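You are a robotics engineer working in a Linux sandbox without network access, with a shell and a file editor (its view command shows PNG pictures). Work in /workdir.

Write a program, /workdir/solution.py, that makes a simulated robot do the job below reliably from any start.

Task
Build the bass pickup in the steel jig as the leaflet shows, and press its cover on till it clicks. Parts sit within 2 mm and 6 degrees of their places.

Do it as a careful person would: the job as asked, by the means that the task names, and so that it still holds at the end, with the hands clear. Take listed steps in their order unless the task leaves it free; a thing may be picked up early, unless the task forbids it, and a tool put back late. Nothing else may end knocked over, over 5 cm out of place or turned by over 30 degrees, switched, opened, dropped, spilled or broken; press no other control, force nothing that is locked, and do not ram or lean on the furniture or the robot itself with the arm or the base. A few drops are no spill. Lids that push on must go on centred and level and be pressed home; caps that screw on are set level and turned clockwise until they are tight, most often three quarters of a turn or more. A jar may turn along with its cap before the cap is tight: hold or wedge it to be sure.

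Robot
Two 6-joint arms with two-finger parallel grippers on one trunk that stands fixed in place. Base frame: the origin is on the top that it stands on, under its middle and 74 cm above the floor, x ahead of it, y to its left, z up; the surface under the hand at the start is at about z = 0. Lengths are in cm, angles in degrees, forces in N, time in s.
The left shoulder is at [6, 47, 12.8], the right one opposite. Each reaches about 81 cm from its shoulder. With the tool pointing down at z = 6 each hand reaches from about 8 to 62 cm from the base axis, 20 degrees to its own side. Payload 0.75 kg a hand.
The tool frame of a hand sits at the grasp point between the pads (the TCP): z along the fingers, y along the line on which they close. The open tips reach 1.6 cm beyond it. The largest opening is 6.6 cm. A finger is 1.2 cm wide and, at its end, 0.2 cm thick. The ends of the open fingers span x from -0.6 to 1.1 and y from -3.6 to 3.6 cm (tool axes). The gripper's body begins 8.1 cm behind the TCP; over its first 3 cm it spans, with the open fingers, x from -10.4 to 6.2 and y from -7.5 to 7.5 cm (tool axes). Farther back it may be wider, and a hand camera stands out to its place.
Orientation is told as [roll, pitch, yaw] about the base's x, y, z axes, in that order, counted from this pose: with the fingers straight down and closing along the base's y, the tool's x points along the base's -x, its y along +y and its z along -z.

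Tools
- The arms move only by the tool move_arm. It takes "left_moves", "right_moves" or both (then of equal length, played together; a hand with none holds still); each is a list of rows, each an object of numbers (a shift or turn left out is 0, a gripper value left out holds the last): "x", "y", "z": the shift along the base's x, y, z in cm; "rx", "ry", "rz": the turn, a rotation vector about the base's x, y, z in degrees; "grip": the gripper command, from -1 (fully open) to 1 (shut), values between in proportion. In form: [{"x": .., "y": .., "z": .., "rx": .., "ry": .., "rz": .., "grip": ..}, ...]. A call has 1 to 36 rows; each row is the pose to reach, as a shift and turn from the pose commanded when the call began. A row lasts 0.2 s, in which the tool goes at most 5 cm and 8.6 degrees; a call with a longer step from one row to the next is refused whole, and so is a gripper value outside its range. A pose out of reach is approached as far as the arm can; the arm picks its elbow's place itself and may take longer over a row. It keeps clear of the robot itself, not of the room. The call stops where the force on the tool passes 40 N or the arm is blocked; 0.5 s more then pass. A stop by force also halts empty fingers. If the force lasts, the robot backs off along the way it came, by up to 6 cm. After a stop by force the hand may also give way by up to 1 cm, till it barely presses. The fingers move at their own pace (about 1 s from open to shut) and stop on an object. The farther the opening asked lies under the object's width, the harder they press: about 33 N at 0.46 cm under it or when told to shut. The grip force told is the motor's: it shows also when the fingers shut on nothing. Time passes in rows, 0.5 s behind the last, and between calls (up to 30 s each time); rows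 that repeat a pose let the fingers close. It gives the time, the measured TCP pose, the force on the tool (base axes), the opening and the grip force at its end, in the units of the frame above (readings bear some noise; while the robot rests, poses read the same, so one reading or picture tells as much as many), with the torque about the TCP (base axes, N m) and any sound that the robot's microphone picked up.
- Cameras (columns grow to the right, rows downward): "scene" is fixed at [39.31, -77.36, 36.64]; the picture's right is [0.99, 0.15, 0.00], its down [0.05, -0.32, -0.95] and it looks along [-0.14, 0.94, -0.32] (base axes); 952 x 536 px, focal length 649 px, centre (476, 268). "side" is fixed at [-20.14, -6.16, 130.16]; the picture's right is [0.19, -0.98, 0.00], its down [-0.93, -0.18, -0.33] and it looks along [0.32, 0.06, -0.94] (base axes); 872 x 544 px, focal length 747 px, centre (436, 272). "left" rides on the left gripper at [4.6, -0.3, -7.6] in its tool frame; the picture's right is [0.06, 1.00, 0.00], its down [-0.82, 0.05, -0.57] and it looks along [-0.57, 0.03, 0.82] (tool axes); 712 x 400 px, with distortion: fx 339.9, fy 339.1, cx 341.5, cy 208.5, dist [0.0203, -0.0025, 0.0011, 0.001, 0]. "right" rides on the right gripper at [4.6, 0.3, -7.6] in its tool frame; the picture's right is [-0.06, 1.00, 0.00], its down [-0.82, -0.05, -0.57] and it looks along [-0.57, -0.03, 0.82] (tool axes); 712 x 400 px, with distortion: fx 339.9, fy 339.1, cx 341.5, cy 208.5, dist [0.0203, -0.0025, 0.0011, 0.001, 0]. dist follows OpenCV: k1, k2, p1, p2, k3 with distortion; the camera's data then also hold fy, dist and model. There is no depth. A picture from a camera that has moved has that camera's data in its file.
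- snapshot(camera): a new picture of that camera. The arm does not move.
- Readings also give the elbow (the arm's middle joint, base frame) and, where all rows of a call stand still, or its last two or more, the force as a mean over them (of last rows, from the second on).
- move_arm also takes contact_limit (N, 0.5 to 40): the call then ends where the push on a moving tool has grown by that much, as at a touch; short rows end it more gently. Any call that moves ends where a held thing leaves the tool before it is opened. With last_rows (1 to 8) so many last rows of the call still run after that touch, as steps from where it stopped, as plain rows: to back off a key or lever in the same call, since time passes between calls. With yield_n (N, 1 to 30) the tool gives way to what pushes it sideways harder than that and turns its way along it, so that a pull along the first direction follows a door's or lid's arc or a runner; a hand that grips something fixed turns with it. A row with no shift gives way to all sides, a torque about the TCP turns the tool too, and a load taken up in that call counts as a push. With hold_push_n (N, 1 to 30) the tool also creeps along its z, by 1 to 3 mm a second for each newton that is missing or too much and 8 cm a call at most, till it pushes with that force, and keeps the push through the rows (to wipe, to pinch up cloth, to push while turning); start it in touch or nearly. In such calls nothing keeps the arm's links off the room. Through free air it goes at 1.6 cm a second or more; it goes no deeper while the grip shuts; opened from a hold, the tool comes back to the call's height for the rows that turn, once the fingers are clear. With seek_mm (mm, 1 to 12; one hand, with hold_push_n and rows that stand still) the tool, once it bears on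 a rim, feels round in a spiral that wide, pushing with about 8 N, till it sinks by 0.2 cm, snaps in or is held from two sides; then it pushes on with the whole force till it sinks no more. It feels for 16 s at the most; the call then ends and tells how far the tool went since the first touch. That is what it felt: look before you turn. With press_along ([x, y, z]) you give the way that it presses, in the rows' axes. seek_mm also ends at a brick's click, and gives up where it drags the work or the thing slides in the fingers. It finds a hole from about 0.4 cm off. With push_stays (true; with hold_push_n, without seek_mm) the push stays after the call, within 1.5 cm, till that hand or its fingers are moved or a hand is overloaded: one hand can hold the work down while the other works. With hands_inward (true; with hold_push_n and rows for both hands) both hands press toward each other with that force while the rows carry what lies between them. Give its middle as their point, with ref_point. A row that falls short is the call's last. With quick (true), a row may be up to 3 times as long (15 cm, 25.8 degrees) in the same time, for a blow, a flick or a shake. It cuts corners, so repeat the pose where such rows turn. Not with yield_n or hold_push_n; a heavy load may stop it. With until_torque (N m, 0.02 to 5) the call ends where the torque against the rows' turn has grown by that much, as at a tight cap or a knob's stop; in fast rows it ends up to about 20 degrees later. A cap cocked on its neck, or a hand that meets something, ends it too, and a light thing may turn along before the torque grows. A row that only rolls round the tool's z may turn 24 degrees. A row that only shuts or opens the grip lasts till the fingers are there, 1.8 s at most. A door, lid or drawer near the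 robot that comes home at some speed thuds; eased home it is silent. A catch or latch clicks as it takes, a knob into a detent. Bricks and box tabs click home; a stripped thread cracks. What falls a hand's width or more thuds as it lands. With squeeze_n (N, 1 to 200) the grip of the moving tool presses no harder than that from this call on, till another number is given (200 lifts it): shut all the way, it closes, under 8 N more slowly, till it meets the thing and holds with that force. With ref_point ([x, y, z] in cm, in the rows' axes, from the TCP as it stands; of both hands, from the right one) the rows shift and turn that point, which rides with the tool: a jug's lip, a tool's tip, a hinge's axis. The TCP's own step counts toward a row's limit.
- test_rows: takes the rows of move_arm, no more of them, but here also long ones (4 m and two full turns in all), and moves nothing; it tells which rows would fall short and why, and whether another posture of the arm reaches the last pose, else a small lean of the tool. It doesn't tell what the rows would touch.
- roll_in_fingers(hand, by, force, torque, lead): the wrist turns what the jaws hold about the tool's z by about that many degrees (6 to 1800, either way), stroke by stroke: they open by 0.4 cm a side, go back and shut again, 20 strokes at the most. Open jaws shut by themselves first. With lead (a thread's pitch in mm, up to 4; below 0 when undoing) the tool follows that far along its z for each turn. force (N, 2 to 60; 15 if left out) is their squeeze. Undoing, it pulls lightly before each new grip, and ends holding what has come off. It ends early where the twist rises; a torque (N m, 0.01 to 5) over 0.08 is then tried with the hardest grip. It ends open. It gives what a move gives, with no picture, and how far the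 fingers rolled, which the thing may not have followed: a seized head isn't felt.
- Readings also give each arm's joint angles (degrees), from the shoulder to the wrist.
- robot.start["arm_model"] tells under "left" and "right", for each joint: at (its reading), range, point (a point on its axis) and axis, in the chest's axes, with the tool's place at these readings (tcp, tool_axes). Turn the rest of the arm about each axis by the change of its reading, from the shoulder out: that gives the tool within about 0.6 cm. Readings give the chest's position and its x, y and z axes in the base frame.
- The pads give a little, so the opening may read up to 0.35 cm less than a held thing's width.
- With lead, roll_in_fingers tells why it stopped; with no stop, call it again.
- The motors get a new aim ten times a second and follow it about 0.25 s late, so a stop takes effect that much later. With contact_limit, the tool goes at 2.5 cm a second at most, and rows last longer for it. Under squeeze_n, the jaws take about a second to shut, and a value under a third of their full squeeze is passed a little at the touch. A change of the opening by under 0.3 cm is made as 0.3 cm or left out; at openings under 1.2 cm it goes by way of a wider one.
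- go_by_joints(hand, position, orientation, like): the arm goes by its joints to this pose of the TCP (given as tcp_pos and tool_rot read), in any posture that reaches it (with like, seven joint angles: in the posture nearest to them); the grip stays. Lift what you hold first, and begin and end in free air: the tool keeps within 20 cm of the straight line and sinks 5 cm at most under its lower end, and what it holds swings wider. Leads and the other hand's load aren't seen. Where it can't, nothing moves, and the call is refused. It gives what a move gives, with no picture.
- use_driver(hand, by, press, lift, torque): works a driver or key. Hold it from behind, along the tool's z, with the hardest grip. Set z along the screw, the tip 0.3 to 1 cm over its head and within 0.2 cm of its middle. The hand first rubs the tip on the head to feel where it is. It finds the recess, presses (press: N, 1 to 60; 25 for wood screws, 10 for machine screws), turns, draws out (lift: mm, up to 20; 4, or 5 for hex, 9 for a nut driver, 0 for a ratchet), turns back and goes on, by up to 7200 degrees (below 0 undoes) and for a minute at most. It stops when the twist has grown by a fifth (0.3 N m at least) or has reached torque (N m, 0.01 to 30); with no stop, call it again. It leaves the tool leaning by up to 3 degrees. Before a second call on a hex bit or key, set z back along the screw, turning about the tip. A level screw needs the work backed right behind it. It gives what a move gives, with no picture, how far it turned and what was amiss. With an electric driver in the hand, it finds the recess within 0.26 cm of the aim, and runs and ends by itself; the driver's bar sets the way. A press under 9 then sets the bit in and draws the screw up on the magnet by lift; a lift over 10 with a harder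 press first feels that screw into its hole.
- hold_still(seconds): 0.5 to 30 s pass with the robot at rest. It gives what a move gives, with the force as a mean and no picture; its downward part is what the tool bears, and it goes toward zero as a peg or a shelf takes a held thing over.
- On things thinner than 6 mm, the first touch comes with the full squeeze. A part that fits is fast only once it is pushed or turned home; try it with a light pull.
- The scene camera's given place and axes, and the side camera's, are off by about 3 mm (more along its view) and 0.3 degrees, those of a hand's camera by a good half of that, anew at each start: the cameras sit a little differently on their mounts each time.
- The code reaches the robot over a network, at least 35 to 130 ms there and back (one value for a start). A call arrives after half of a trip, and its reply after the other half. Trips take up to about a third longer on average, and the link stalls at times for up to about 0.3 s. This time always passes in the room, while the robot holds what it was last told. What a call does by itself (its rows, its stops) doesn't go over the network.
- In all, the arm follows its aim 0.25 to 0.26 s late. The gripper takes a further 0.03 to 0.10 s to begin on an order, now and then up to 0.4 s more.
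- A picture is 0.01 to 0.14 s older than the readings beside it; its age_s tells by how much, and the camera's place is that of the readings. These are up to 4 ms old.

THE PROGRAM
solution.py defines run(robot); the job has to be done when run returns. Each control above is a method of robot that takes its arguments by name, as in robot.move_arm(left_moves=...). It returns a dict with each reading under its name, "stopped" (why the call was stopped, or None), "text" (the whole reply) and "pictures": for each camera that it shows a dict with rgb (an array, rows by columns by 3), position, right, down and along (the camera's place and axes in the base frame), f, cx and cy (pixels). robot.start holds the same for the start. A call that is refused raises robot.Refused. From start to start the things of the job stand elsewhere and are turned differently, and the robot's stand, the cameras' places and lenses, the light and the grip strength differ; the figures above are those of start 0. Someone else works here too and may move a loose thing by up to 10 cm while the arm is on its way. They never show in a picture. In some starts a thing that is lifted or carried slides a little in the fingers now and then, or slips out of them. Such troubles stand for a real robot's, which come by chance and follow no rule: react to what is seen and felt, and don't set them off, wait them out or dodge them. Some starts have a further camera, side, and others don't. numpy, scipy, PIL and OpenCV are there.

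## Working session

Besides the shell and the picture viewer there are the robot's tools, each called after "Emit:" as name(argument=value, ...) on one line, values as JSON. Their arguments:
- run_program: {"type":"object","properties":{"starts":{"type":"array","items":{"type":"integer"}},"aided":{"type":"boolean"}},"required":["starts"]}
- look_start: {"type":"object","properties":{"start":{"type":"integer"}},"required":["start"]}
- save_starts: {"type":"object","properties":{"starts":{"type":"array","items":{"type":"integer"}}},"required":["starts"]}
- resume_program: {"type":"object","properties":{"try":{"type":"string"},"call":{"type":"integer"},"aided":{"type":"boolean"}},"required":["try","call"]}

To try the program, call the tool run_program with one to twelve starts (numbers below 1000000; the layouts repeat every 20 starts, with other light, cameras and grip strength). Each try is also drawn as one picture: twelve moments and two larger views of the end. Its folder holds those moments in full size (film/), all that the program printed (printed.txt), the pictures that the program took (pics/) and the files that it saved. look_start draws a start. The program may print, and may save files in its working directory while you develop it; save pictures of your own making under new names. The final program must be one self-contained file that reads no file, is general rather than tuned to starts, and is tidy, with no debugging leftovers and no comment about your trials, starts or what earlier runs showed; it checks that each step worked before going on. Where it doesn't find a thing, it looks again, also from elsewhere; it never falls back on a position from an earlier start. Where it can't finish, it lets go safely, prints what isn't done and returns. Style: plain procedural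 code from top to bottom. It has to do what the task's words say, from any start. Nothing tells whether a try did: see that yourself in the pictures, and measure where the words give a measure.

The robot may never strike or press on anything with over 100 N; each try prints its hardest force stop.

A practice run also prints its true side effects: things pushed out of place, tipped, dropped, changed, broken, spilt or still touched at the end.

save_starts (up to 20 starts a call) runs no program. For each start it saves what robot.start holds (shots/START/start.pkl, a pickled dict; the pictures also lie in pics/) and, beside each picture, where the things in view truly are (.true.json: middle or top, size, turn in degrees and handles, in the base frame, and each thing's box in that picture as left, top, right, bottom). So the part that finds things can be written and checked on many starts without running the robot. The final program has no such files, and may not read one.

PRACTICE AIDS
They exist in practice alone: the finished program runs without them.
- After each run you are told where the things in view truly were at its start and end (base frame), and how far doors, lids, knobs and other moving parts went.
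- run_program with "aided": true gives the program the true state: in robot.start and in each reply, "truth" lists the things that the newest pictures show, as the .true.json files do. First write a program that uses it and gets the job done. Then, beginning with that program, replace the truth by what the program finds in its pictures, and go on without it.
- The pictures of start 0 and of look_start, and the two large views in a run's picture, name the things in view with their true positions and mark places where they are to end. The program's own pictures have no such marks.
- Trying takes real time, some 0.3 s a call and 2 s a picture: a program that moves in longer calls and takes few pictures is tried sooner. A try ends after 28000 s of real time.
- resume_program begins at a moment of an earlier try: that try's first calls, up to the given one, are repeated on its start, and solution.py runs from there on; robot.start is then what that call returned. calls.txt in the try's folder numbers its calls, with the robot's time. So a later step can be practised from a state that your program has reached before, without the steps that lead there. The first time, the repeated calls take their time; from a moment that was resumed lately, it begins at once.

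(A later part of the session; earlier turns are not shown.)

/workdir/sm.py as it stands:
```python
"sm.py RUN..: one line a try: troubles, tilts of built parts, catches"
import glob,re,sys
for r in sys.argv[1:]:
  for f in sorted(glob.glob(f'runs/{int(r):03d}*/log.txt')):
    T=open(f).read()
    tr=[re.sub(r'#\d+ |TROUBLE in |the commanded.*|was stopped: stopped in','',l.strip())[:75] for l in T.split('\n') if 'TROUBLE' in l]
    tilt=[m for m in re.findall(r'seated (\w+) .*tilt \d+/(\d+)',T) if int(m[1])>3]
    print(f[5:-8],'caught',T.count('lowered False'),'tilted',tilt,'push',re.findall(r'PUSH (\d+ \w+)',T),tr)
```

Emit:
run_program(starts=[263,264,266,267,268,270,272,273,275,276,277,279], aided=true)

```text
start 263: the program ran to its end; ended at 831 s after 461 calls; force stops 0; side effects: none; picture: runs/073_start263/film.png
truly, at the start (base frame, cm): base plate middle [32.5, 32.3, 1.7], turned 58.0 degrees; ferrite bar middle [12.2, 23.5, 2.0], turned -90.0 degrees; wound coil middle [20.2, 23.5, 1.6], turned -90.0 degrees; ferrite bar middle [16.8, 23.5, 2.0], turned -90.0 degrees; wound coil middle [25.0, 23.5, 1.6], turned -90.0 degrees; pole piece middle [25.9, -10.9, 1.8], turned 54.0 degrees; pole piece middle [3.4, -21.8, 0.9], turned -176.0 degrees; pole piece middle [8.8, -18.9, 0.9], turned -172.0 degrees; pole piece middle [2.3, -28.8, 0.9], turned 8.0 degrees; pole piece middle [22.3, -24.7, 1.8], turned -62.0 degrees; pole piece middle [27.9, -7.2, 0.5], turned -1.0 degrees; pole piece middle [11.6, -9.5, 1.8], turned 22.0 degrees; pole piece middle [27.2, -25.1, 1.8], turned -106.0 degrees; pickup cover middle [33.6, -25.6, 1.8], turned 89.0 degrees; leaflet middle [47.5, 3.0, 13.3], turned -90.0 degrees; steel pickup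 jig middle [20.0, 3.0, 1.0], turned -90.0 degrees
truly, at the end (base frame, cm): base plate middle [20.0, 3.0, 2.6], turned 90.0 degrees; ferrite bar middle [21.1, 3.0, 2.4], turned -90.0 degrees; wound coil middle [18.9, 3.0, 3.5], turned -90.0 degrees; ferrite bar middle [18.9, 3.0, 2.4], turned 90.0 degrees; wound coil middle [21.2, 3.0, 3.5], turned -90.0 degrees; pole piece middle [18.9, 0.3, 3.7], turned 56.0 degrees; pole piece middle [21.2, 2.1, 3.7], turned 92.0 degrees; pole piece middle [18.9, 3.9, 3.7], turned 109.0 degrees; pole piece middle [21.2, 3.9, 3.7], turned -94.0 degrees; pole piece middle [21.2, 0.3, 3.7], turned -151.0 degrees; pole piece middle [21.2, 5.7, 3.7], turned -60.0 degrees; pole piece middle [18.9, 2.1, 3.7], turned 90.0 degrees; pole piece middle [18.9, 5.7, 3.7], turned 177.0 degrees; pickup cover middle [20.0, 3.0, 3.2], turned 90.0 degrees; coil board middle [22.0, 23.5, 0.8], turned -90.0 degrees; pole board middle [23.2, -16.6, 0.7], turned -91.0 degrees
The pickup is built and its cover has clicked home.
end t 830.9 real 1156 built 14 calls 461 pics 144

start 264: the program ran to its end; ended at 770 s after 424 calls; force stops 0; side effects: none; picture: runs/073_start264/film.png
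truly, at the start (base frame, cm): base plate middle [26.0, 31.9, 1.8], turned 1.0 degrees; ferrite bar middle [12.2, 23.5, 2.0], turned -90.0 degrees; wound coil middle [28.9, 14.3, 1.3], turned 17.0 degrees; ferrite bar middle [16.8, 23.5, 2.0], turned -90.0 degrees; wound coil middle [25.0, 23.5, 1.6], turned -90.0 degrees; pole piece middle [17.4, -22.2, 1.8], turned 129.0 degrees; pole piece middle [8.6, -28.6, 0.9], turned 4.0 degrees; pole piece middle [4.4, -22.1, 0.9], turned 33.0 degrees; pole piece middle [11.6, -17.0, 1.8], turned -178.0 degrees; pole piece middle [21.5, -14.4, 1.8], turned -82.0 degrees; pole piece middle [28.3, -8.1, 0.5], turned 175.0 degrees; pole piece middle [22.8, -9.6, 1.8], turned -105.0 degrees; pole piece middle [35.2, -21.2, 0.9], turned -64.0 degrees; pickup cover middle [24.6, -20.0, 2.1], turned 1.0 degrees; leaflet middle [46.5, 4.1, 13.3], turned -91.0 degrees; steel pickup jig middle [20.0, 3.0, 1.0], turned -90.0 degrees
truly, at the end (base frame, cm): base plate middle [20.0, 3.0, 2.6], turned -90.0 degrees; ferrite bar middle [18.9, 3.0, 2.4], turned -90.0 degrees; wound coil middle [18.9, 3.1, 3.5], turned -90.0 degrees; ferrite bar middle [21.2, 3.1, 2.4], turned 90.0 degrees; wound coil middle [21.2, 3.1, 3.5], turned 90.0 degrees; pole piece middle [21.2, 2.2, 3.7], turned -148.0 degrees; pole piece middle [18.9, 4.0, 3.7], turned -118.0 degrees; pole piece middle [18.9, 5.8, 3.7], turned -58.0 degrees; pole piece middle [18.9, 2.2, 3.7], turned 89.0 degrees; pole piece middle [18.9, 0.4, 3.7], turned -60.0 degrees; pole piece middle [21.2, 5.8, 3.7], turned -91.0 degrees; pole piece middle [21.2, 0.4, 3.7], turned -14.0 degrees; pole piece middle [21.2, 4.0, 3.7], turned 95.0 degrees; pickup cover middle [20.0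, 3.0, 3.2], turned 90.0 degrees; coil board middle [22.0, 23.5, 0.8], turned -90.0 degrees; pole board middle [20.4, -17.2, 0.7], turned -95.0 degrees
The pickup is built and its cover has clicked home.
end t 769.8 real 1060 built 14 calls 424 pics 131

start 266: the program ran to its end; ended at 939 s after 484 calls; force stops 0; side effects: none; picture: runs/073_start266/film.png
truly, at the start (base frame, cm): base plate middle [29.8, 26.3, 1.6], turned -157.0 degrees; ferrite bar middle [7.7, 16.7, 2.0], turned -89.0 degrees; wound coil middle [14.2, 26.4, 1.4], turned -111.0 degrees; ferrite bar middle [12.3, 16.7, 2.0], turned -89.0 degrees; wound coil middle [25.6, 15.7, 1.6], turned -153.0 degrees; pole piece middle [23.5, -14.2, 1.8], turned -178.0 degrees; pole piece middle [1.2, -30.5, 0.9], turned -130.0 degrees; pole piece middle [4.1, -34.4, 0.9], turned -47.0 degrees; pole piece middle [10.3, -34.0, 0.9], turned 85.0 degrees; pole piece middle [18.5, -14.3, 1.8], turned -152.0 degrees; pole piece middle [21.5, -29.7, 1.8], turned -86.0 degrees; pole piece middle [28.6, -17.0, 1.8], turned -84.0 degrees; pole piece middle [18.5, -31.2, 0.5], turned -175.0 degrees; pickup cover middle [23.2, -21.6, 2.1], turned -89.0 degrees; leaflet middle [42.5, -2.0, 13.3], turned -90.0 degrees; steel pickup jig middle [15.0, -2.0, 1.0], turned -90.0 degrees
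truly, at the end (base frame, cm): base plate middle [15.0, -2.0, 2.6], turned 90.0 degrees; ferrite bar middle [13.8, -2.0, 2.4], turned -90.0 degrees; wound coil middle [13.9, -2.0, 3.5], turned 90.0 degrees; ferrite bar middle [16.1, -2.0, 2.4], turned -90.0 degrees; wound coil middle [16.1, -2.0, 3.5], turned 90.0 degrees; pole piece middle [13.8, -4.7, 3.7], turned 152.0 degrees; pole piece middle [16.1, -2.9, 3.7], turned -88.0 degrees; pole piece middle [16.0, -4.7, 3.7], turned 117.0 degrees; pole piece middle [13.8, -1.1, 3.7], turned -149.0 degrees; pole piece middle [13.8, -2.9, 3.7], turned 120.0 degrees; pole piece middle [16.1, 0.7, 3.7], turned 13.0 degrees; pickup cover middle [15.0, -2.0, 3.2], turned 90.0 degrees; pole board middle [17.2, -21.7, 0.7], turned -89.0 degrees; coil board middle [17.5, 16.9, 0.8], turned -89.0 degrees; steel pickup jig middle [15.0, -2.0, 1.0], turned -90.0 degrees
the left arm cannot reach there
the coil is held so that the fingers have no room
The pickup is built and its cover has clicked home.
end t 939.1 real 1250 built 14 calls 484 pics 150

start 267: the program ran to its end; ended at 867 s after 475 calls; force stops 0; side effects: none; picture: runs/073_start267/film.png
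truly, at the start (base frame, cm): base plate middle [42.5, 21.0, 1.8], turned 104.0 degrees; ferrite bar middle [22.2, 28.5, 2.0], turned -90.0 degrees; wound coil middle [30.2, 28.5, 1.6], turned -90.0 degrees; ferrite bar middle [26.8, 28.5, 2.0], turned -90.0 degrees; wound coil middle [40.7, 36.0, 1.6], turned 39.0 degrees; pole piece middle [28.5, -16.6, 1.8], turned -160.0 degrees; pole piece middle [18.7, -17.8, 0.5], turned -96.0 degrees; pole piece middle [25.7, -11.0, 1.8], turned -103.0 degrees; pole piece middle [15.0, -17.4, 0.9], turned 43.0 degrees; pole piece middle [33.6, -17.2, 1.8], turned -112.0 degrees; pole piece middle [20.3, -8.0, 1.8], turned 19.0 degrees; pole piece middle [37.6, -21.9, 0.5], turned 179.0 degrees; pole piece middle [26.9, -19.7, 1.8], turned -82.0 degrees; pickup cover middle [35.7, -8.7, 2.1], turned -143.0 degrees; steel pickup jig middle [30.0, 8.0, 1.0], turned -90.0 degrees; pole board middle [32.5, -12.1, 0.7], turned -92.0 degrees
truly, at the end (base frame, cm): base plate middle [30.0, 8.0, 2.6], turned 90.0 degrees; ferrite bar middle [28.9, 8.0, 2.4], turned -90.0 degrees; wound coil middle [28.9, 8.0, 3.5], turned -90.0 degrees; ferrite bar middle [31.2, 8.0, 2.4], turned -90.0 degrees; wound coil middle [31.2, 8.0, 3.5], turned 90.0 degrees; pole piece middle [28.9, 8.9, 3.7], turned 112.0 degrees; pole piece middle [31.2, 8.9, 3.7], turned -151.0 degrees; pole piece middle [28.9, 5.3, 3.7], turned -102.0 degrees; pole piece middle [31.2, 7.1, 3.7], turned -50.0 degrees; pole piece middle [28.9, 7.1, 3.7], turned 152.0 degrees; pole piece middle [31.2, 5.3, 3.7], turned -70.0 degrees; pole piece middle [31.2, 10.7, 3.7], turned 120.0 degrees; pole piece middle [28.9, 10.7, 3.7], turned -176.0 degrees; pickup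 cover middle [30.0, 8.0, 3.2], turned -90.0 degrees; coil board middle [32.0, 28.5, 0.8], turned -90.0 degrees; pole board middle [32.4, -12.1, 0.7], turned -92.0 degrees
The pickup is built and its cover has clicked home.
end t 866.8 real 1145 built 14 calls 475 pics 142

start 268: the program ran to its end; ended at 894 s after 460 calls; force stops 0; side effects: none; picture: runs/073_start268/film.png
truly, at the start (base frame, cm): base plate middle [43.0, 34.4, 1.8], turned -179.0 degrees; ferrite bar middle [22.2, 28.5, 2.0], turned -90.0 degrees; wound coil middle [21.9, 20.1, 1.6], turned -167.0 degrees; ferrite bar middle [26.8, 28.5, 2.0], turned -90.0 degrees; wound coil middle [42.8, 23.2, 1.6], turned -54.0 degrees; pole piece middle [36.3, -4.9, 1.8], turned 150.0 degrees; pole piece middle [18.9, -21.0, 0.9], turned -87.0 degrees; pole piece middle [24.5, -22.9, 0.9], turned 93.0 degrees; pole piece middle [21.8, -15.6, 1.8], turned 83.0 degrees; pole piece middle [42.2, -5.3, 1.8], turned 145.0 degrees; pole piece middle [45.5, -8.3, 0.5], turned -95.0 degrees; pole piece middle [32.1, -12.0, 1.8], turned -70.0 degrees; pole piece middle [42.6, -15.9, 1.8], turned -145.0 degrees; pickup cover middle [38.0, -12.5, 2.1], turned -90.0 degrees; pole board middle [32.0, -12.5, 0.7], turned -90.0 degrees; coil board middle [32.0, 28.5, 0.8], turned -90.0 degrees
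truly, at the end (base frame, cm): base plate middle [30.0, 8.0, 2.6], turned 90.0 degrees; ferrite bar middle [28.8, 8.1, 2.4], turned -90.0 degrees; wound coil middle [31.1, 8.0, 3.5], turned -90.0 degrees; ferrite bar middle [31.1, 8.1, 2.4], turned 90.0 degrees; wound coil middle [28.8, 8.1, 3.5], turned -90.0 degrees; pole piece middle [28.8, 5.3, 3.7], turned 152.0 degrees; pole piece middle [31.1, 7.2, 3.7], turned -11.0 degrees; pole piece middle [28.8, 10.8, 3.7], turned 1.0 degrees; pole piece middle [31.1, 5.3, 3.7], turned -3.0 degrees; pole piece middle [28.8, 7.2, 3.7], turned 126.0 degrees; pole piece middle [31.1, 10.7, 3.7], turned -59.0 degrees; pole piece middle [28.8, 8.9, 3.7], turned -119.0 degrees; pole piece middle [31.1, 9.0, 3.7], turned 172.0 degrees; pickup cover middle [30.0, 8.0, 3.2], turned -90.0 degrees; coil board middle [32.0, 28.5, 0.8], turned -90.0 degrees; pole board middle [32.0, -12.5, 0.7], turned -90.0 degrees
The pickup is built and its cover has clicked home.
end t 893.7 real 1242 built 14 calls 460 pics 140

start 270: the program ran to its end; ended at 906 s after 459 calls; force stops 0; side effects: none; picture: runs/073_start270/film.png
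truly, at the start (base frame, cm): base plate middle [47.8, 26.9, 1.8], turned -91.0 degrees; ferrite bar middle [27.6, 27.3, 2.0], turned -91.0 degrees; wound coil middle [26.9, 37.4, 1.3], turned 63.0 degrees; ferrite bar middle [32.2, 27.2, 2.0], turned -91.0 degrees; wound coil middle [37.6, 22.1, 1.6], turned 74.0 degrees; pole piece middle [25.2, -2.7, 0.5], turned 6.0 degrees; pole piece middle [18.4, -25.2, 0.9], turned 6.0 degrees; pole piece middle [25.4, -26.6, 0.9], turned -155.0 degrees; pole piece middle [21.9, -23.1, 0.9], turned -47.0 degrees; pole piece middle [35.5, -21.1, 0.5], turned 0.0 degrees; pole piece middle [37.5, -17.1, 1.8], turned -67.0 degrees; pole piece middle [49.5, -15.6, 1.8], turned -11.0 degrees; pole piece middle [41.5, -17.0, 1.8], turned 40.0 degrees; pickup cover middle [42.0, -7.0, 2.1], turned -141.0 degrees; pole board middle [37.8, -10.9, 0.7], turned -84.0 degrees; steel pickup jig middle [35.0, 8.0, 1.0], turned -90.0 degrees
truly, at the end (base frame, cm): base plate middle [35.0, 8.0, 2.6], turned 90.0 degrees; ferrite bar middle [33.9, 8.0, 2.4], turned -90.0 degrees; wound coil middle [36.2, 8.0, 3.5], turned -90.0 degrees; ferrite bar middle [36.2, 7.9, 2.4], turned -90.0 degrees; wound coil middle [33.9, 8.0, 3.5], turned 90.0 degrees; pole piece middle [36.2, 10.7, 3.7], turned -21.0 degrees; pole piece middle [36.2, 5.3, 3.7], turned -88.0 degrees; pole piece middle [36.2, 7.1, 3.7], turned 102.0 degrees; pole piece middle [33.9, 10.7, 3.7], turned -140.0 degrees; pole piece middle [36.2, 8.9, 3.7], turned -31.0 degrees; pole piece middle [33.9, 8.9, 3.7], turned -154.0 degrees; pole piece middle [33.9, 7.1, 3.7], turned 143.0 degrees; pole piece middle [33.9, 5.3, 3.7], turned -59.0 degrees; pickup cover middle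 [35.0, 8.0, 3.2], turned -90.0 degrees; coil board middle [37.4, 27.2, 0.8], turned -91.0 degrees; pole board middle [37.8, -10.9, 0.7], turned -84.0 degrees
The pickup is built and its cover has clicked home.
end t 906.3 real 1189 built 14 calls 459 pics 142

start 272: the program ran to its end; ended at 898 s after 475 calls; force stops 0; side effects: none; picture: runs/073_start272/film.png
truly, at the start (base frame, cm): base plate middle [18.4, 31.9, 1.6], turned -5.0 degrees; ferrite bar middle [17.9, 22.6, 2.0], turned -95.0 degrees; wound coil middle [31.0, 21.1, 1.6], turned 141.0 degrees; ferrite bar middle [22.5, 22.2, 2.0], turned -95.0 degrees; wound coil middle [38.6, 30.5, 1.3], turned 42.0 degrees; pole piece middle [40.6, -10.6, 0.9], turned -70.0 degrees; pole piece middle [15.1, -15.8, 1.8], turned 57.0 degrees; pole piece middle [13.3, -20.2, 0.9], turned -124.0 degrees; pole piece middle [10.1, -18.0, 0.9], turned -134.0 degrees; pole piece middle [22.1, -8.0, 0.5], turned 60.0 degrees; pole piece middle [38.0, -27.2, 0.9], turned -78.0 degrees; pole piece middle [29.0, -23.6, 1.8], turned -145.0 degrees; pole piece middle [13.4, -7.8, 0.5], turned 88.0 degrees; pickup cover middle [34.9, -15.4, 2.1], turned -99.0 degrees; pole board middle [27.0, -17.5, 0.7], turned -90.0 degrees; coil board middle [27.7, 21.7, 0.8], turned -95.0 degrees
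truly, at the end (base frame, cm): base plate middle [25.0, 3.1, 2.6], turned 90.0 degrees; ferrite bar middle [23.9, 3.1, 2.4], turned -90.0 degrees; wound coil middle [26.2, 3.1, 3.5], turned -90.0 degrees; ferrite bar middle [26.2, 3.0, 2.4], turned 90.0 degrees; wound coil middle [23.9, 3.1, 3.5], turned 90.0 degrees; pole piece middle [26.2, 2.2, 3.7], turned 21.0 degrees; pole piece middle [23.9, 0.4, 3.7], turned 147.0 degrees; pole piece middle [23.9, 2.2, 3.7], turned 153.0 degrees; pole piece middle [23.9, 4.0, 3.7], turned 138.0 degrees; pole piece middle [26.2, 5.8, 3.7], turned -90.0 degrees; pole piece middle [26.2, 0.4, 3.7], turned -81.0 degrees; pole piece middle [23.9, 5.8, 3.7], turned 119.0 degrees; pole piece middle [26.2, 4.0, 3.7], turned 166.0 degrees; pickup cover middle [25.0, 3.1, 3.2], turned -90.0 degrees; coil board middle [27.7, 21.7, 0.8], turned -95.0 degrees; pole board middle [27.0, -17.5, 0.7], turned -90.0 degrees
The pickup is built and its cover has clicked home.
end t 897.8 real 1276 built 14 calls 475 pics 143

start 273: the program ran to its end; ended at 785 s after 417 calls; force stops 0; side effects: none; picture: runs/073_start273/film.png
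truly, at the start (base frame, cm): base plate middle [26.6, 28.1, 1.8], turned -88.0 degrees; ferrite bar middle [8.0, 27.3, 2.0], turned -88.0 degrees; wound coil middle [28.9, 36.9, 1.5], turned -157.0 degrees; ferrite bar middle [12.6, 27.5, 2.0], turned -88.0 degrees; wound coil middle [20.8, 27.8, 1.6], turned -88.0 degrees; pole piece middle [15.8, -21.9, 0.9], turned 131.0 degrees; pole piece middle [0.8, -20.3, 0.9], turned 49.0 degrees; pole piece middle [2.3, -16.7, 0.9], turned -101.0 degrees; pole piece middle [10.3, -25.1, 0.9], turned 7.0 degrees; pole piece middle [16.7, -14.4, 1.8], turned -115.0 degrees; pole piece middle [17.1, -17.8, 1.8], turned -83.0 degrees; pole piece middle [24.3, -20.0, 1.8], turned 41.0 degrees; pole piece middle [15.0, -4.2, 1.8], turned 118.0 degrees; pickup cover middle [24.7, -12.3, 2.1], turned -176.0 degrees; leaflet middle [42.8, 11.1, 13.3], turned -91.0 degrees; pole board middle [17.0, -12.5, 0.7], turned -90.0 degrees
truly, at the end (base frame, cm): base plate middle [15.0, 8.0, 2.6], turned -90.0 degrees; ferrite bar middle [16.1, 7.9, 2.4], turned -90.0 degrees; wound coil middle [16.1, 8.0, 3.5], turned 90.0 degrees; ferrite bar middle [13.8, 8.0, 2.4], turned 90.0 degrees; wound coil middle [13.8, 8.0, 3.5], turned 90.0 degrees; pole piece middle [16.1, 7.1, 3.7], turned -7.0 degrees; pole piece middle [16.1, 8.9, 3.7], turned -13.0 degrees; pole piece middle [16.1, 10.7, 3.7], turned -168.0 degrees; pole piece middle [16.1, 5.3, 3.7], turned -42.0 degrees; pole piece middle [13.8, 8.9, 3.7], turned -166.0 degrees; pole piece middle [13.8, 7.1, 3.7], turned -137.0 degrees; pole piece middle [13.8, 5.3, 3.7], turned -17.0 degrees; pole piece middle [13.8, 10.6, 3.7], turned -167.0 degrees; pickup cover middle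 [15.0, 8.0, 3.2], turned 90.0 degrees; coil board middle [17.8, 27.7, 0.8], turned -88.0 degrees; pole board middle [17.0, -12.5, 0.7], turned -90.0 degrees
The pickup is built and its cover has clicked home.
end t 784.4 real 1102 built 14 calls 417 pics 134

start 275: the program ran to its end; ended at 840 s after 437 calls; force stops 0; side effects: none; picture: runs/073_start275/film.png
truly, at the start (base frame, cm): base plate middle [35.6, 19.5, 1.7], turned -178.0 degrees; ferrite bar middle [17.2, 28.5, 2.0], turned -90.0 degrees; wound coil middle [36.1, 33.2, 1.6], turned 107.0 degrees; ferrite bar middle [21.8, 28.5, 2.0], turned -90.0 degrees; wound coil middle [30.0, 28.5, 1.6], turned -90.0 degrees; pole piece middle [33.2, -21.8, 0.9], turned -102.0 degrees; pole piece middle [17.1, -26.5, 0.9], turned -83.0 degrees; pole piece middle [12.4, -24.7, 0.9], turned 170.0 degrees; pole piece middle [13.2, -14.6, 0.5], turned -94.0 degrees; pole piece middle [38.6, -10.0, 1.8], turned 34.0 degrees; pole piece middle [23.0, -20.7, 1.8], turned -18.0 degrees; pole piece middle [26.8, -18.6, 1.8], turned -30.0 degrees; pole piece middle [14.6, -5.2, 1.8], turned 166.0 degrees; pickup cover middle [33.0, -12.5, 2.1], turned -90.0 degrees; pole board middle [27.0, -12.5, 0.7], turned -90.0 degrees; coil board middle [27.0, 28.5, 0.8], turned -90.0 degrees
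truly, at the end (base frame, cm): base plate middle [25.0, 8.0, 2.6], turned 90.0 degrees; ferrite bar middle [26.1, 8.0, 2.4], turned 90.0 degrees; wound coil middle [23.8, 8.1, 3.5], turned 90.0 degrees; ferrite bar middle [23.8, 8.1, 2.4], turned -90.0 degrees; wound coil middle [26.2, 8.0, 3.5], turned -90.0 degrees; pole piece middle [23.9, 9.0, 3.7], turned -100.0 degrees; pole piece middle [26.1, 7.1, 3.7], turned -177.0 degrees; pole piece middle [26.1, 9.0, 3.7], turned 83.0 degrees; pole piece middle [26.2, 10.7, 3.7], turned 21.0 degrees; pole piece middle [23.9, 10.7, 3.7], turned -149.0 degrees; pole piece middle [23.9, 7.2, 3.7], turned -111.0 degrees; pole piece middle [23.8, 5.3, 3.7], turned -122.0 degrees; pole piece middle [26.1, 5.3, 3.7], turned 89.0 degrees; pickup cover middle [25.0, 8.0, 3.2], turned -90.0 degrees; coil board middle [27.0, 28.5, 0.8], turned -90.0 degrees; pole board middle [27.0, -12.5, 0.7], turned -90.0 degrees
The pickup is built and its cover has clicked home.
end t 840.0 real 1163 built 14 calls 437 pics 132

start 276: the program ran to its end; ended at 825 s after 465 calls; force stops 0; side effects: none; picture: runs/073_start276/film.png
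truly, at the start (base frame, cm): base plate middle [25.8, 23.5, 1.8], turned -90.0 degrees; ferrite bar middle [7.2, 23.5, 2.0], turned -90.0 degrees; wound coil middle [30.1, 30.8, 1.5], turned -179.0 degrees; ferrite bar middle [11.8, 23.5, 2.0], turned -90.0 degrees; wound coil middle [18.6, 15.4, 1.6], turned -14.0 degrees; pole piece middle [14.2, -16.6, 1.8], turned -174.0 degrees; pole piece middle [10.0, -32.4, 0.9], turned -32.0 degrees; pole piece middle [2.1, -25.6, 0.9], turned 45.0 degrees; pole piece middle [5.8, -28.7, 0.9], turned 153.0 degrees; pole piece middle [17.9, -13.2, 1.8], turned -151.0 degrees; pole piece middle [17.1, -9.1, 1.8], turned -98.0 degrees; pole piece middle [25.2, -22.4, 1.8], turned -103.0 degrees; pole piece middle [28.2, -22.3, 1.8], turned -157.0 degrees; pickup cover middle [23.6, -15.2, 2.1], turned -87.0 degrees; leaflet middle [42.7, 3.3, 13.3], turned -90.0 degrees; steel pickup jig middle [15.0, 3.0, 1.0], turned -90.0 degrees
truly, at the end (base frame, cm): base plate middle [15.0, 3.0, 2.6], turned -90.0 degrees; ferrite bar middle [13.8, 3.0, 2.4], turned -90.0 degrees; wound coil middle [13.8, 2.9, 3.5], turned 90.0 degrees; ferrite bar middle [16.1, 3.0, 2.4], turned -90.0 degrees; wound coil middle [16.1, 3.0, 3.5], turned -90.0 degrees; pole piece middle [13.8, 3.9, 3.7], turned 133.0 degrees; pole piece middle [16.1, 5.7, 3.7], turned -119.0 degrees; pole piece middle [16.1, 2.1, 3.7], turned -33.0 degrees; pole piece middle [16.2, 3.9, 3.7], turned 105.0 degrees; pole piece middle [13.8, 5.6, 3.7], turned -136.0 degrees; pole piece middle [16.1, 0.3, 3.7], turned -47.0 degrees; pole piece middle [13.8, 0.3, 3.7], turned -68.0 degrees; pole piece middle [13.8, 2.1, 3.7], turned 46.0 degrees; pickup cover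 middle [15.0, 3.0, 3.2], turned -90.0 degrees; coil board middle [17.0, 23.5, 0.8], turned -90.0 degrees; pole board middle [17.5, -15.6, 0.7], turned -87.0 degrees
The pickup is built and its cover has clicked home.
end t 825.2 real 1173 built 14 calls 465 pics 155

start 277: the program ran to its end; ended at 843 s after 464 calls; force stops 0; side effects: none; picture: runs/073_start277/film.png
truly, at the start (base frame, cm): base plate middle [30.4, 28.3, 1.8], turned 95.0 degrees; ferrite bar middle [12.2, 23.5, 2.0], turned -90.0 degrees; wound coil middle [18.1, 31.9, 1.6], turned -173.0 degrees; ferrite bar middle [16.8, 23.5, 2.0], turned -90.0 degrees; wound coil middle [32.3, 15.4, 1.6], turned 41.0 degrees; pole piece middle [21.2, -17.9, 1.8], turned 80.0 degrees; pole piece middle [7.6, -32.4, 0.9], turned -136.0 degrees; pole piece middle [14.4, -30.0, 0.9], turned -173.0 degrees; pole piece middle [15.2, -20.0, 1.8], turned -50.0 degrees; pole piece middle [20.6, -8.0, 0.5], turned -1.0 degrees; pole piece middle [22.9, -23.4, 1.8], turned -163.0 degrees; pole piece middle [30.8, -19.9, 1.8], turned -25.0 degrees; pole piece middle [8.5, -14.1, 0.9], turned -36.0 degrees; pickup cover middle [28.6, -12.6, 2.1], turned 150.0 degrees; leaflet middle [47.5, 3.0, 13.3], turned -90.0 degrees; steel pickup jig middle [20.0, 3.0, 1.0], turned -90.0 degrees
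truly, at the end (base frame, cm): base plate middle [20.0, 3.0, 2.6], turned 90.0 degrees; ferrite bar middle [21.2, 3.1, 2.4], turned -90.0 degrees; wound coil middle [18.9, 3.1, 3.5], turned -90.0 degrees; ferrite bar middle [18.9, 3.0, 2.4], turned 90.0 degrees; wound coil middle [21.2, 3.1, 3.5], turned -90.0 degrees; pole piece middle [18.9, 2.2, 3.7], turned 11.0 degrees; pole piece middle [21.1, 4.0, 3.7], turned 74.0 degrees; pole piece middle [21.2, 0.4, 3.7], turned -148.0 degrees; pole piece middle [18.9, 5.8, 3.7], turned -130.0 degrees; pole piece middle [21.2, 5.8, 3.7], turned 135.0 degrees; pole piece middle [18.9, 0.4, 3.7], turned 125.0 degrees; pole piece middle [18.9, 4.0, 3.7], turned -166.0 degrees; pole piece middle [21.2, 2.2, 3.7], turned -124.0 degrees; pickup cover middle [20.0, 3.0, 3.2], turned 90.0 degrees; coil board middle [22.0, 23.5, 0.8], turned -90.0 degrees; pole board middle [22.0, -17.5, 0.7], turned -90.0 degrees
The pickup is built and its cover has clicked home.
end t 843.2 real 1214 built 14 calls 464 pics 143

start 279: the program ran to its end; ended at 796 s after 427 calls; force stops 0; side effects: none; picture: runs/073_start279/film.png
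truly, at the start (base frame, cm): base plate middle [30.8, 23.5, 1.8], turned -90.0 degrees; ferrite bar middle [12.2, 23.5, 2.0], turned -90.0 degrees; wound coil middle [29.8, 14.1, 1.1], turned 180.0 degrees; ferrite bar middle [16.8, 23.5, 2.0], turned -90.0 degrees; wound coil middle [35.8, 30.7, 0.7], turned 89.0 degrees; pole piece middle [19.0, -17.1, 1.8], turned -41.0 degrees; pole piece middle [2.7, -23.9, 0.9], turned 53.0 degrees; pole piece middle [6.4, -28.1, 0.9], turned 58.0 degrees; pole piece middle [8.8, -18.9, 0.9], turned -144.0 degrees; pole piece middle [15.6, -8.0, 0.5], turned -11.0 degrees; pole piece middle [21.4, -12.7, 1.8], turned -178.0 degrees; pole piece middle [15.3, -13.8, 1.8], turned 12.0 degrees; pole piece middle [23.8, -23.3, 1.8], turned 167.0 degrees; pickup cover middle [29.7, -12.0, 2.1], turned -134.0 degrees; leaflet middle [47.5, 3.0, 13.3], turned -90.0 degrees; steel pickup jig middle [20.0, 3.0, 1.0], turned -90.0 degrees
truly, at the end (base frame, cm): base plate middle [20.0, 3.0, 2.6], turned 90.0 degrees; ferrite bar middle [21.1, 3.1, 2.4], turned -90.0 degrees; wound coil middle [18.8, 3.0, 3.5], turned -90.0 degrees; ferrite bar middle [18.8, 3.0, 2.4], turned -90.0 degrees; wound coil middle [21.1, 3.0, 3.5], turned -90.0 degrees; pole piece middle [18.8, 2.1, 3.7], turned 37.0 degrees; pole piece middle [21.1, 3.9, 3.7], turned -34.0 degrees; pole piece middle [21.1, 0.4, 3.7], turned 120.0 degrees; pole piece middle [21.2, 5.7, 3.7], turned 91.0 degrees; pole piece middle [18.8, 0.3, 3.7], turned -177.0 degrees; pole piece middle [18.8, 4.0, 3.7], turned -66.0 degrees; pole piece middle [18.8, 5.8, 3.7], turned 93.0 degrees; pickup cover middle [20.0, 3.0, 3.2], turned -90.0 degrees; coil board middle [22.0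, 23.5, 0.8], turned -90.0 degrees; pole board middle [22.0, -17.5, 0.7], turned -90.0 degrees; steel pickup jig middle [20.0, 3.0, 1.0], turned -90.0 degrees
The pickup is built and its cover has clicked home.
end t 795.6 real 1063 built 14 calls 427 pics 135
```

```bash
cd /workdir; python3 sm.py 73; awk '/PART coil 0/{f=1} /PART pole 0/{f=0} f' runs/073_start266/log.txt | grep -v "settle\|again" | cut -c1-175 | sed 's/work \[.*sh / /' | head -70
```

```text
073_start263 caught 1 tilted [] push ['22 snap'] []
073_start264 caught 0 tilted [] push ['22 snap'] []
073_start266 caught 0 tilted [] push ['22 snap'] ['285 v52 glide the left arm cannot reach there', '334 v58 release_height the coil is held so that the fingers have no room']
073_start267 caught 0 tilted [] push ['22 snap'] []
073_start268 caught 0 tilted [] push ['22 snap'] []
073_start270 caught 0 tilted [] push ['22 snap'] []
073_start272 caught 1 tilted [] push ['22 snap'] []
073_start273 caught 0 tilted [] push ['22 snap'] []
073_start275 caught 0 tilted [] push ['22 snap'] []
073_start276 caught 2 tilted [] push ['22 snap'] []
073_start277 caught 0 tilted [] push ['22 snap'] []
073_start279 caught 0 tilted [] push ['22 snap'] []
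 257 #136 v48 PART coil 0
 274 #145 v50  picked left w 2.13 pinch [-1.09  0.    0.94] axis [ 0.4   0.   -0.92] q [ 74.  -2. 134.  -5.  63. 146.]
 281 #148 v51    held mm [ 0.8 -0.7 -0.8] deg [-4.4 -0.5  0.2] sh 0.91/115 pinch [-1.16 -0.01  1.03] w 2.13
 285 #150 v52    held mm [-0.1 -0.1  0. ] deg [-0.6  0.  -0. ] sh 0.96/114 pinch [-1.15 -0.    1.03] w 2.13
 285 #150 v52   aim side 1.43 h 2.16   0.90/96 | est-true [0.2 0.1 0.1] tilt 3/3 F [-2.2, 9.0, -1.5]
 285 #150 v52 TROUBLE in glide the left arm cannot reach there
 285 #150 v52  place coil [25. -2.] -90
 304 #157 v53 PART coil 0
 326 #166 v55  picked left w 2.17 pinch [0.49 0.   1.09] axis [-0.53  0.   -0.85] q [ 65.  22. 108.  21.  19. 137.]
 329 #168 v56    held mm [0.3 0.2 1.2] deg [ 1.4 -0.5  0.1] sh 0.59/95 pinch [0.47 0.01 0.96] w 2.17
 332 #170 v57    held mm [-0.   0.3 -0.2] deg [ 2.1 -0.1 -0.2] sh 0.75/96 pinch [0.47 0.01 0.98] w 2.17
 332 #170 v57   aim side 0.14 h 1.59   0.79/120 | est-true [0.4 0.1 0.1] tilt 5/10 F [0.7, -1.8, -0.4]
 334 #172 v58    held mm [-0.   0.3  0.1] deg [1.5 0.1 0. ] sh 0.78/92 pinch [0.47 0.01 0.97] w 2.17
 334 #172 v58   aim side 0.10 h 1.24   0.86/108 | est-true [0.3 0.1 0.2] tilt 4/8 F [0.7, -1.1, 5.5]
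 334 #172 v58 TROUBLE in release_height the coil is held so that the fingers have no room
 334 #172 v58  place coil [25. -6.] 90
 355 #181 v59 PART coil 0
 376 #190 v61  picked left w 2.13 pinch [0.44 0.   1.09] axis [-0.53  0.   -0.85] q [ 65.  29.  96.  25.  27. 137.]
 379 #192 v62    held mm [-0.5  0.   1.1] deg [-0.1 -0.8 -0.8] sh 0.74/91 pinch [0.5  0.   0.98] w 2.13
 382 #194 v63    held mm [-0.1  0.4  0.3] deg [ 1.6  0.5 -0.1] sh 0.79/96 pinch [ 0.5  -0.01  0.95] w 2.13
 382 #194 v63   aim side 0.31 h 1.45   0.87/126 | est-true [0.3 0.  0.2] tilt 4/7 F [2.0, -8.4, 0.1]
 384 #196 v64    held mm [-0.   0.2 -0. ] deg [0.9 0.1 0. ] sh 0.85/93 pinch [ 0.5  -0.01  0.95] w 2.13
 384 #196 v64   aim side 0.10 h 1.13   0.83/120 | est-true [0.2 0.  0.2] tilt 3/5 F [0.9, 0.9, 3.8]
 384 #196 v64    lift 0.00
 386 #198 v65    held mm [ 0.1  0.1 -0. ] deg [ 0.6 -0.2  0.1] sh 0.83/93 pinch [ 0.5  -0.02  0.95] w 2.13
 386 #198 v65   aim side 0.11 h 0.67   0.88/120 | est-true [0.3 0.1 0.1] tilt 3/3 F [1.0, 4.0, 13.2]
 388 #200 v66    held mm [ 0.  0. -0.] deg [ 0.2 -0.1  0.1] sh 0.81/93 pinch [ 0.5  -0.02  0.95] w 2.13
 388 #200 v66   aim side 0.10 h 0.67   0.82/119 | est-true [0.2 0.1 0.1] tilt 3/3 F [-0.1, 2.5, 1.4]
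 390 #202 v67    held mm [-0.  0.  0.] deg [ 0.1 -0.   0. ] sh 0.81/93 pinch [ 0.5  -0.02  0.95] w 2.13
 390 #202 v67   aim side 0.03 h 0.63   0.88/122 | est-true [0.3 0.  0.2] tilt 3/3 F [1.2, -0.9, 1.1]
 393 #204 v68    held mm [-0. -0.  0.] deg [-0.1  0.1 -0. ] sh 0.84/93 pinch [ 0.5  -0.02  0.95] w 2.13
 393 #204 v68   aim side 0.09 h 0.15   0.93/116 | est-true [0.3 0.1 0.2] tilt 3/3 F [1.0, 0.2, 2.0]
 393 #204 v68   lowered True 0.20
 399 #208 v69  seated coil mm [-0.6 -0.3  0.1] deg [0.  0.1 0.4] sh 0.79/258 | est-true [ 0.2 -0.1  0.1] tilt 0/0
 399 #208 v69 PART coil 1
 418 #217 v71  picked left w 2.13 pinch [-1.08  0.    0.91] axis [ 0.14  0.   -0.99] q [ 62.  11. 115.  -7.  53.  95.]
 423 #219 v72    held mm [-0.4  0.4  0.3] deg [1.6 0.1 0. ] sh 0.82/120 pinch [-1.05 -0.01  0.88] w 2.13
 428 #221 v73    held mm [-0.3  0.2  0.3] deg [ 0.8  0.2 -0. ] sh 0.97/119 pinch [-1.02 -0.01  0.84] w 2.13
 428 #221 v73   aim side 0.22 h 1.75   0.96/69 | est-true [0.2 0.1 0.1] tilt 2/1 F [-2.2, 8.8, -2.6]
 430 #223 v74    held mm [-0.   0.   0.1] deg [ 0.2  0.1 -0. ] sh 0.96/119 pinch [-1.02 -0.02  0.83] w 2.13
 430 #223 v74   aim side 0.13 h 1.17   1.00/66 | est-true [0.3 0.1 0.2] tilt 3/2 F [0.7, -0.9, 4.5]
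 430 #223 v74    lift 0.44
 432 #225 v75    held mm [ 0.1  0.2 -0.1] deg [ 0.8 -0.  -0. ] sh 0.97/120 pinch [-1.02 -0.03  0.84] w 2.13
 432 #225 v75   aim side 0.09 h 0.38   0.93/71 | est-true [0.3 0.1 0.2] tilt 2/2 F [-1.2, 2.1, 4.0]
 432 #225 v75   lowered True 0.44
 439 #229 v76  seated coil mm [ 0.2  0.4 -0. ] deg [-0.   0.   0.5] sh 0.98/142 | est-true [0.2 0.  0. ] tilt 0/0
```

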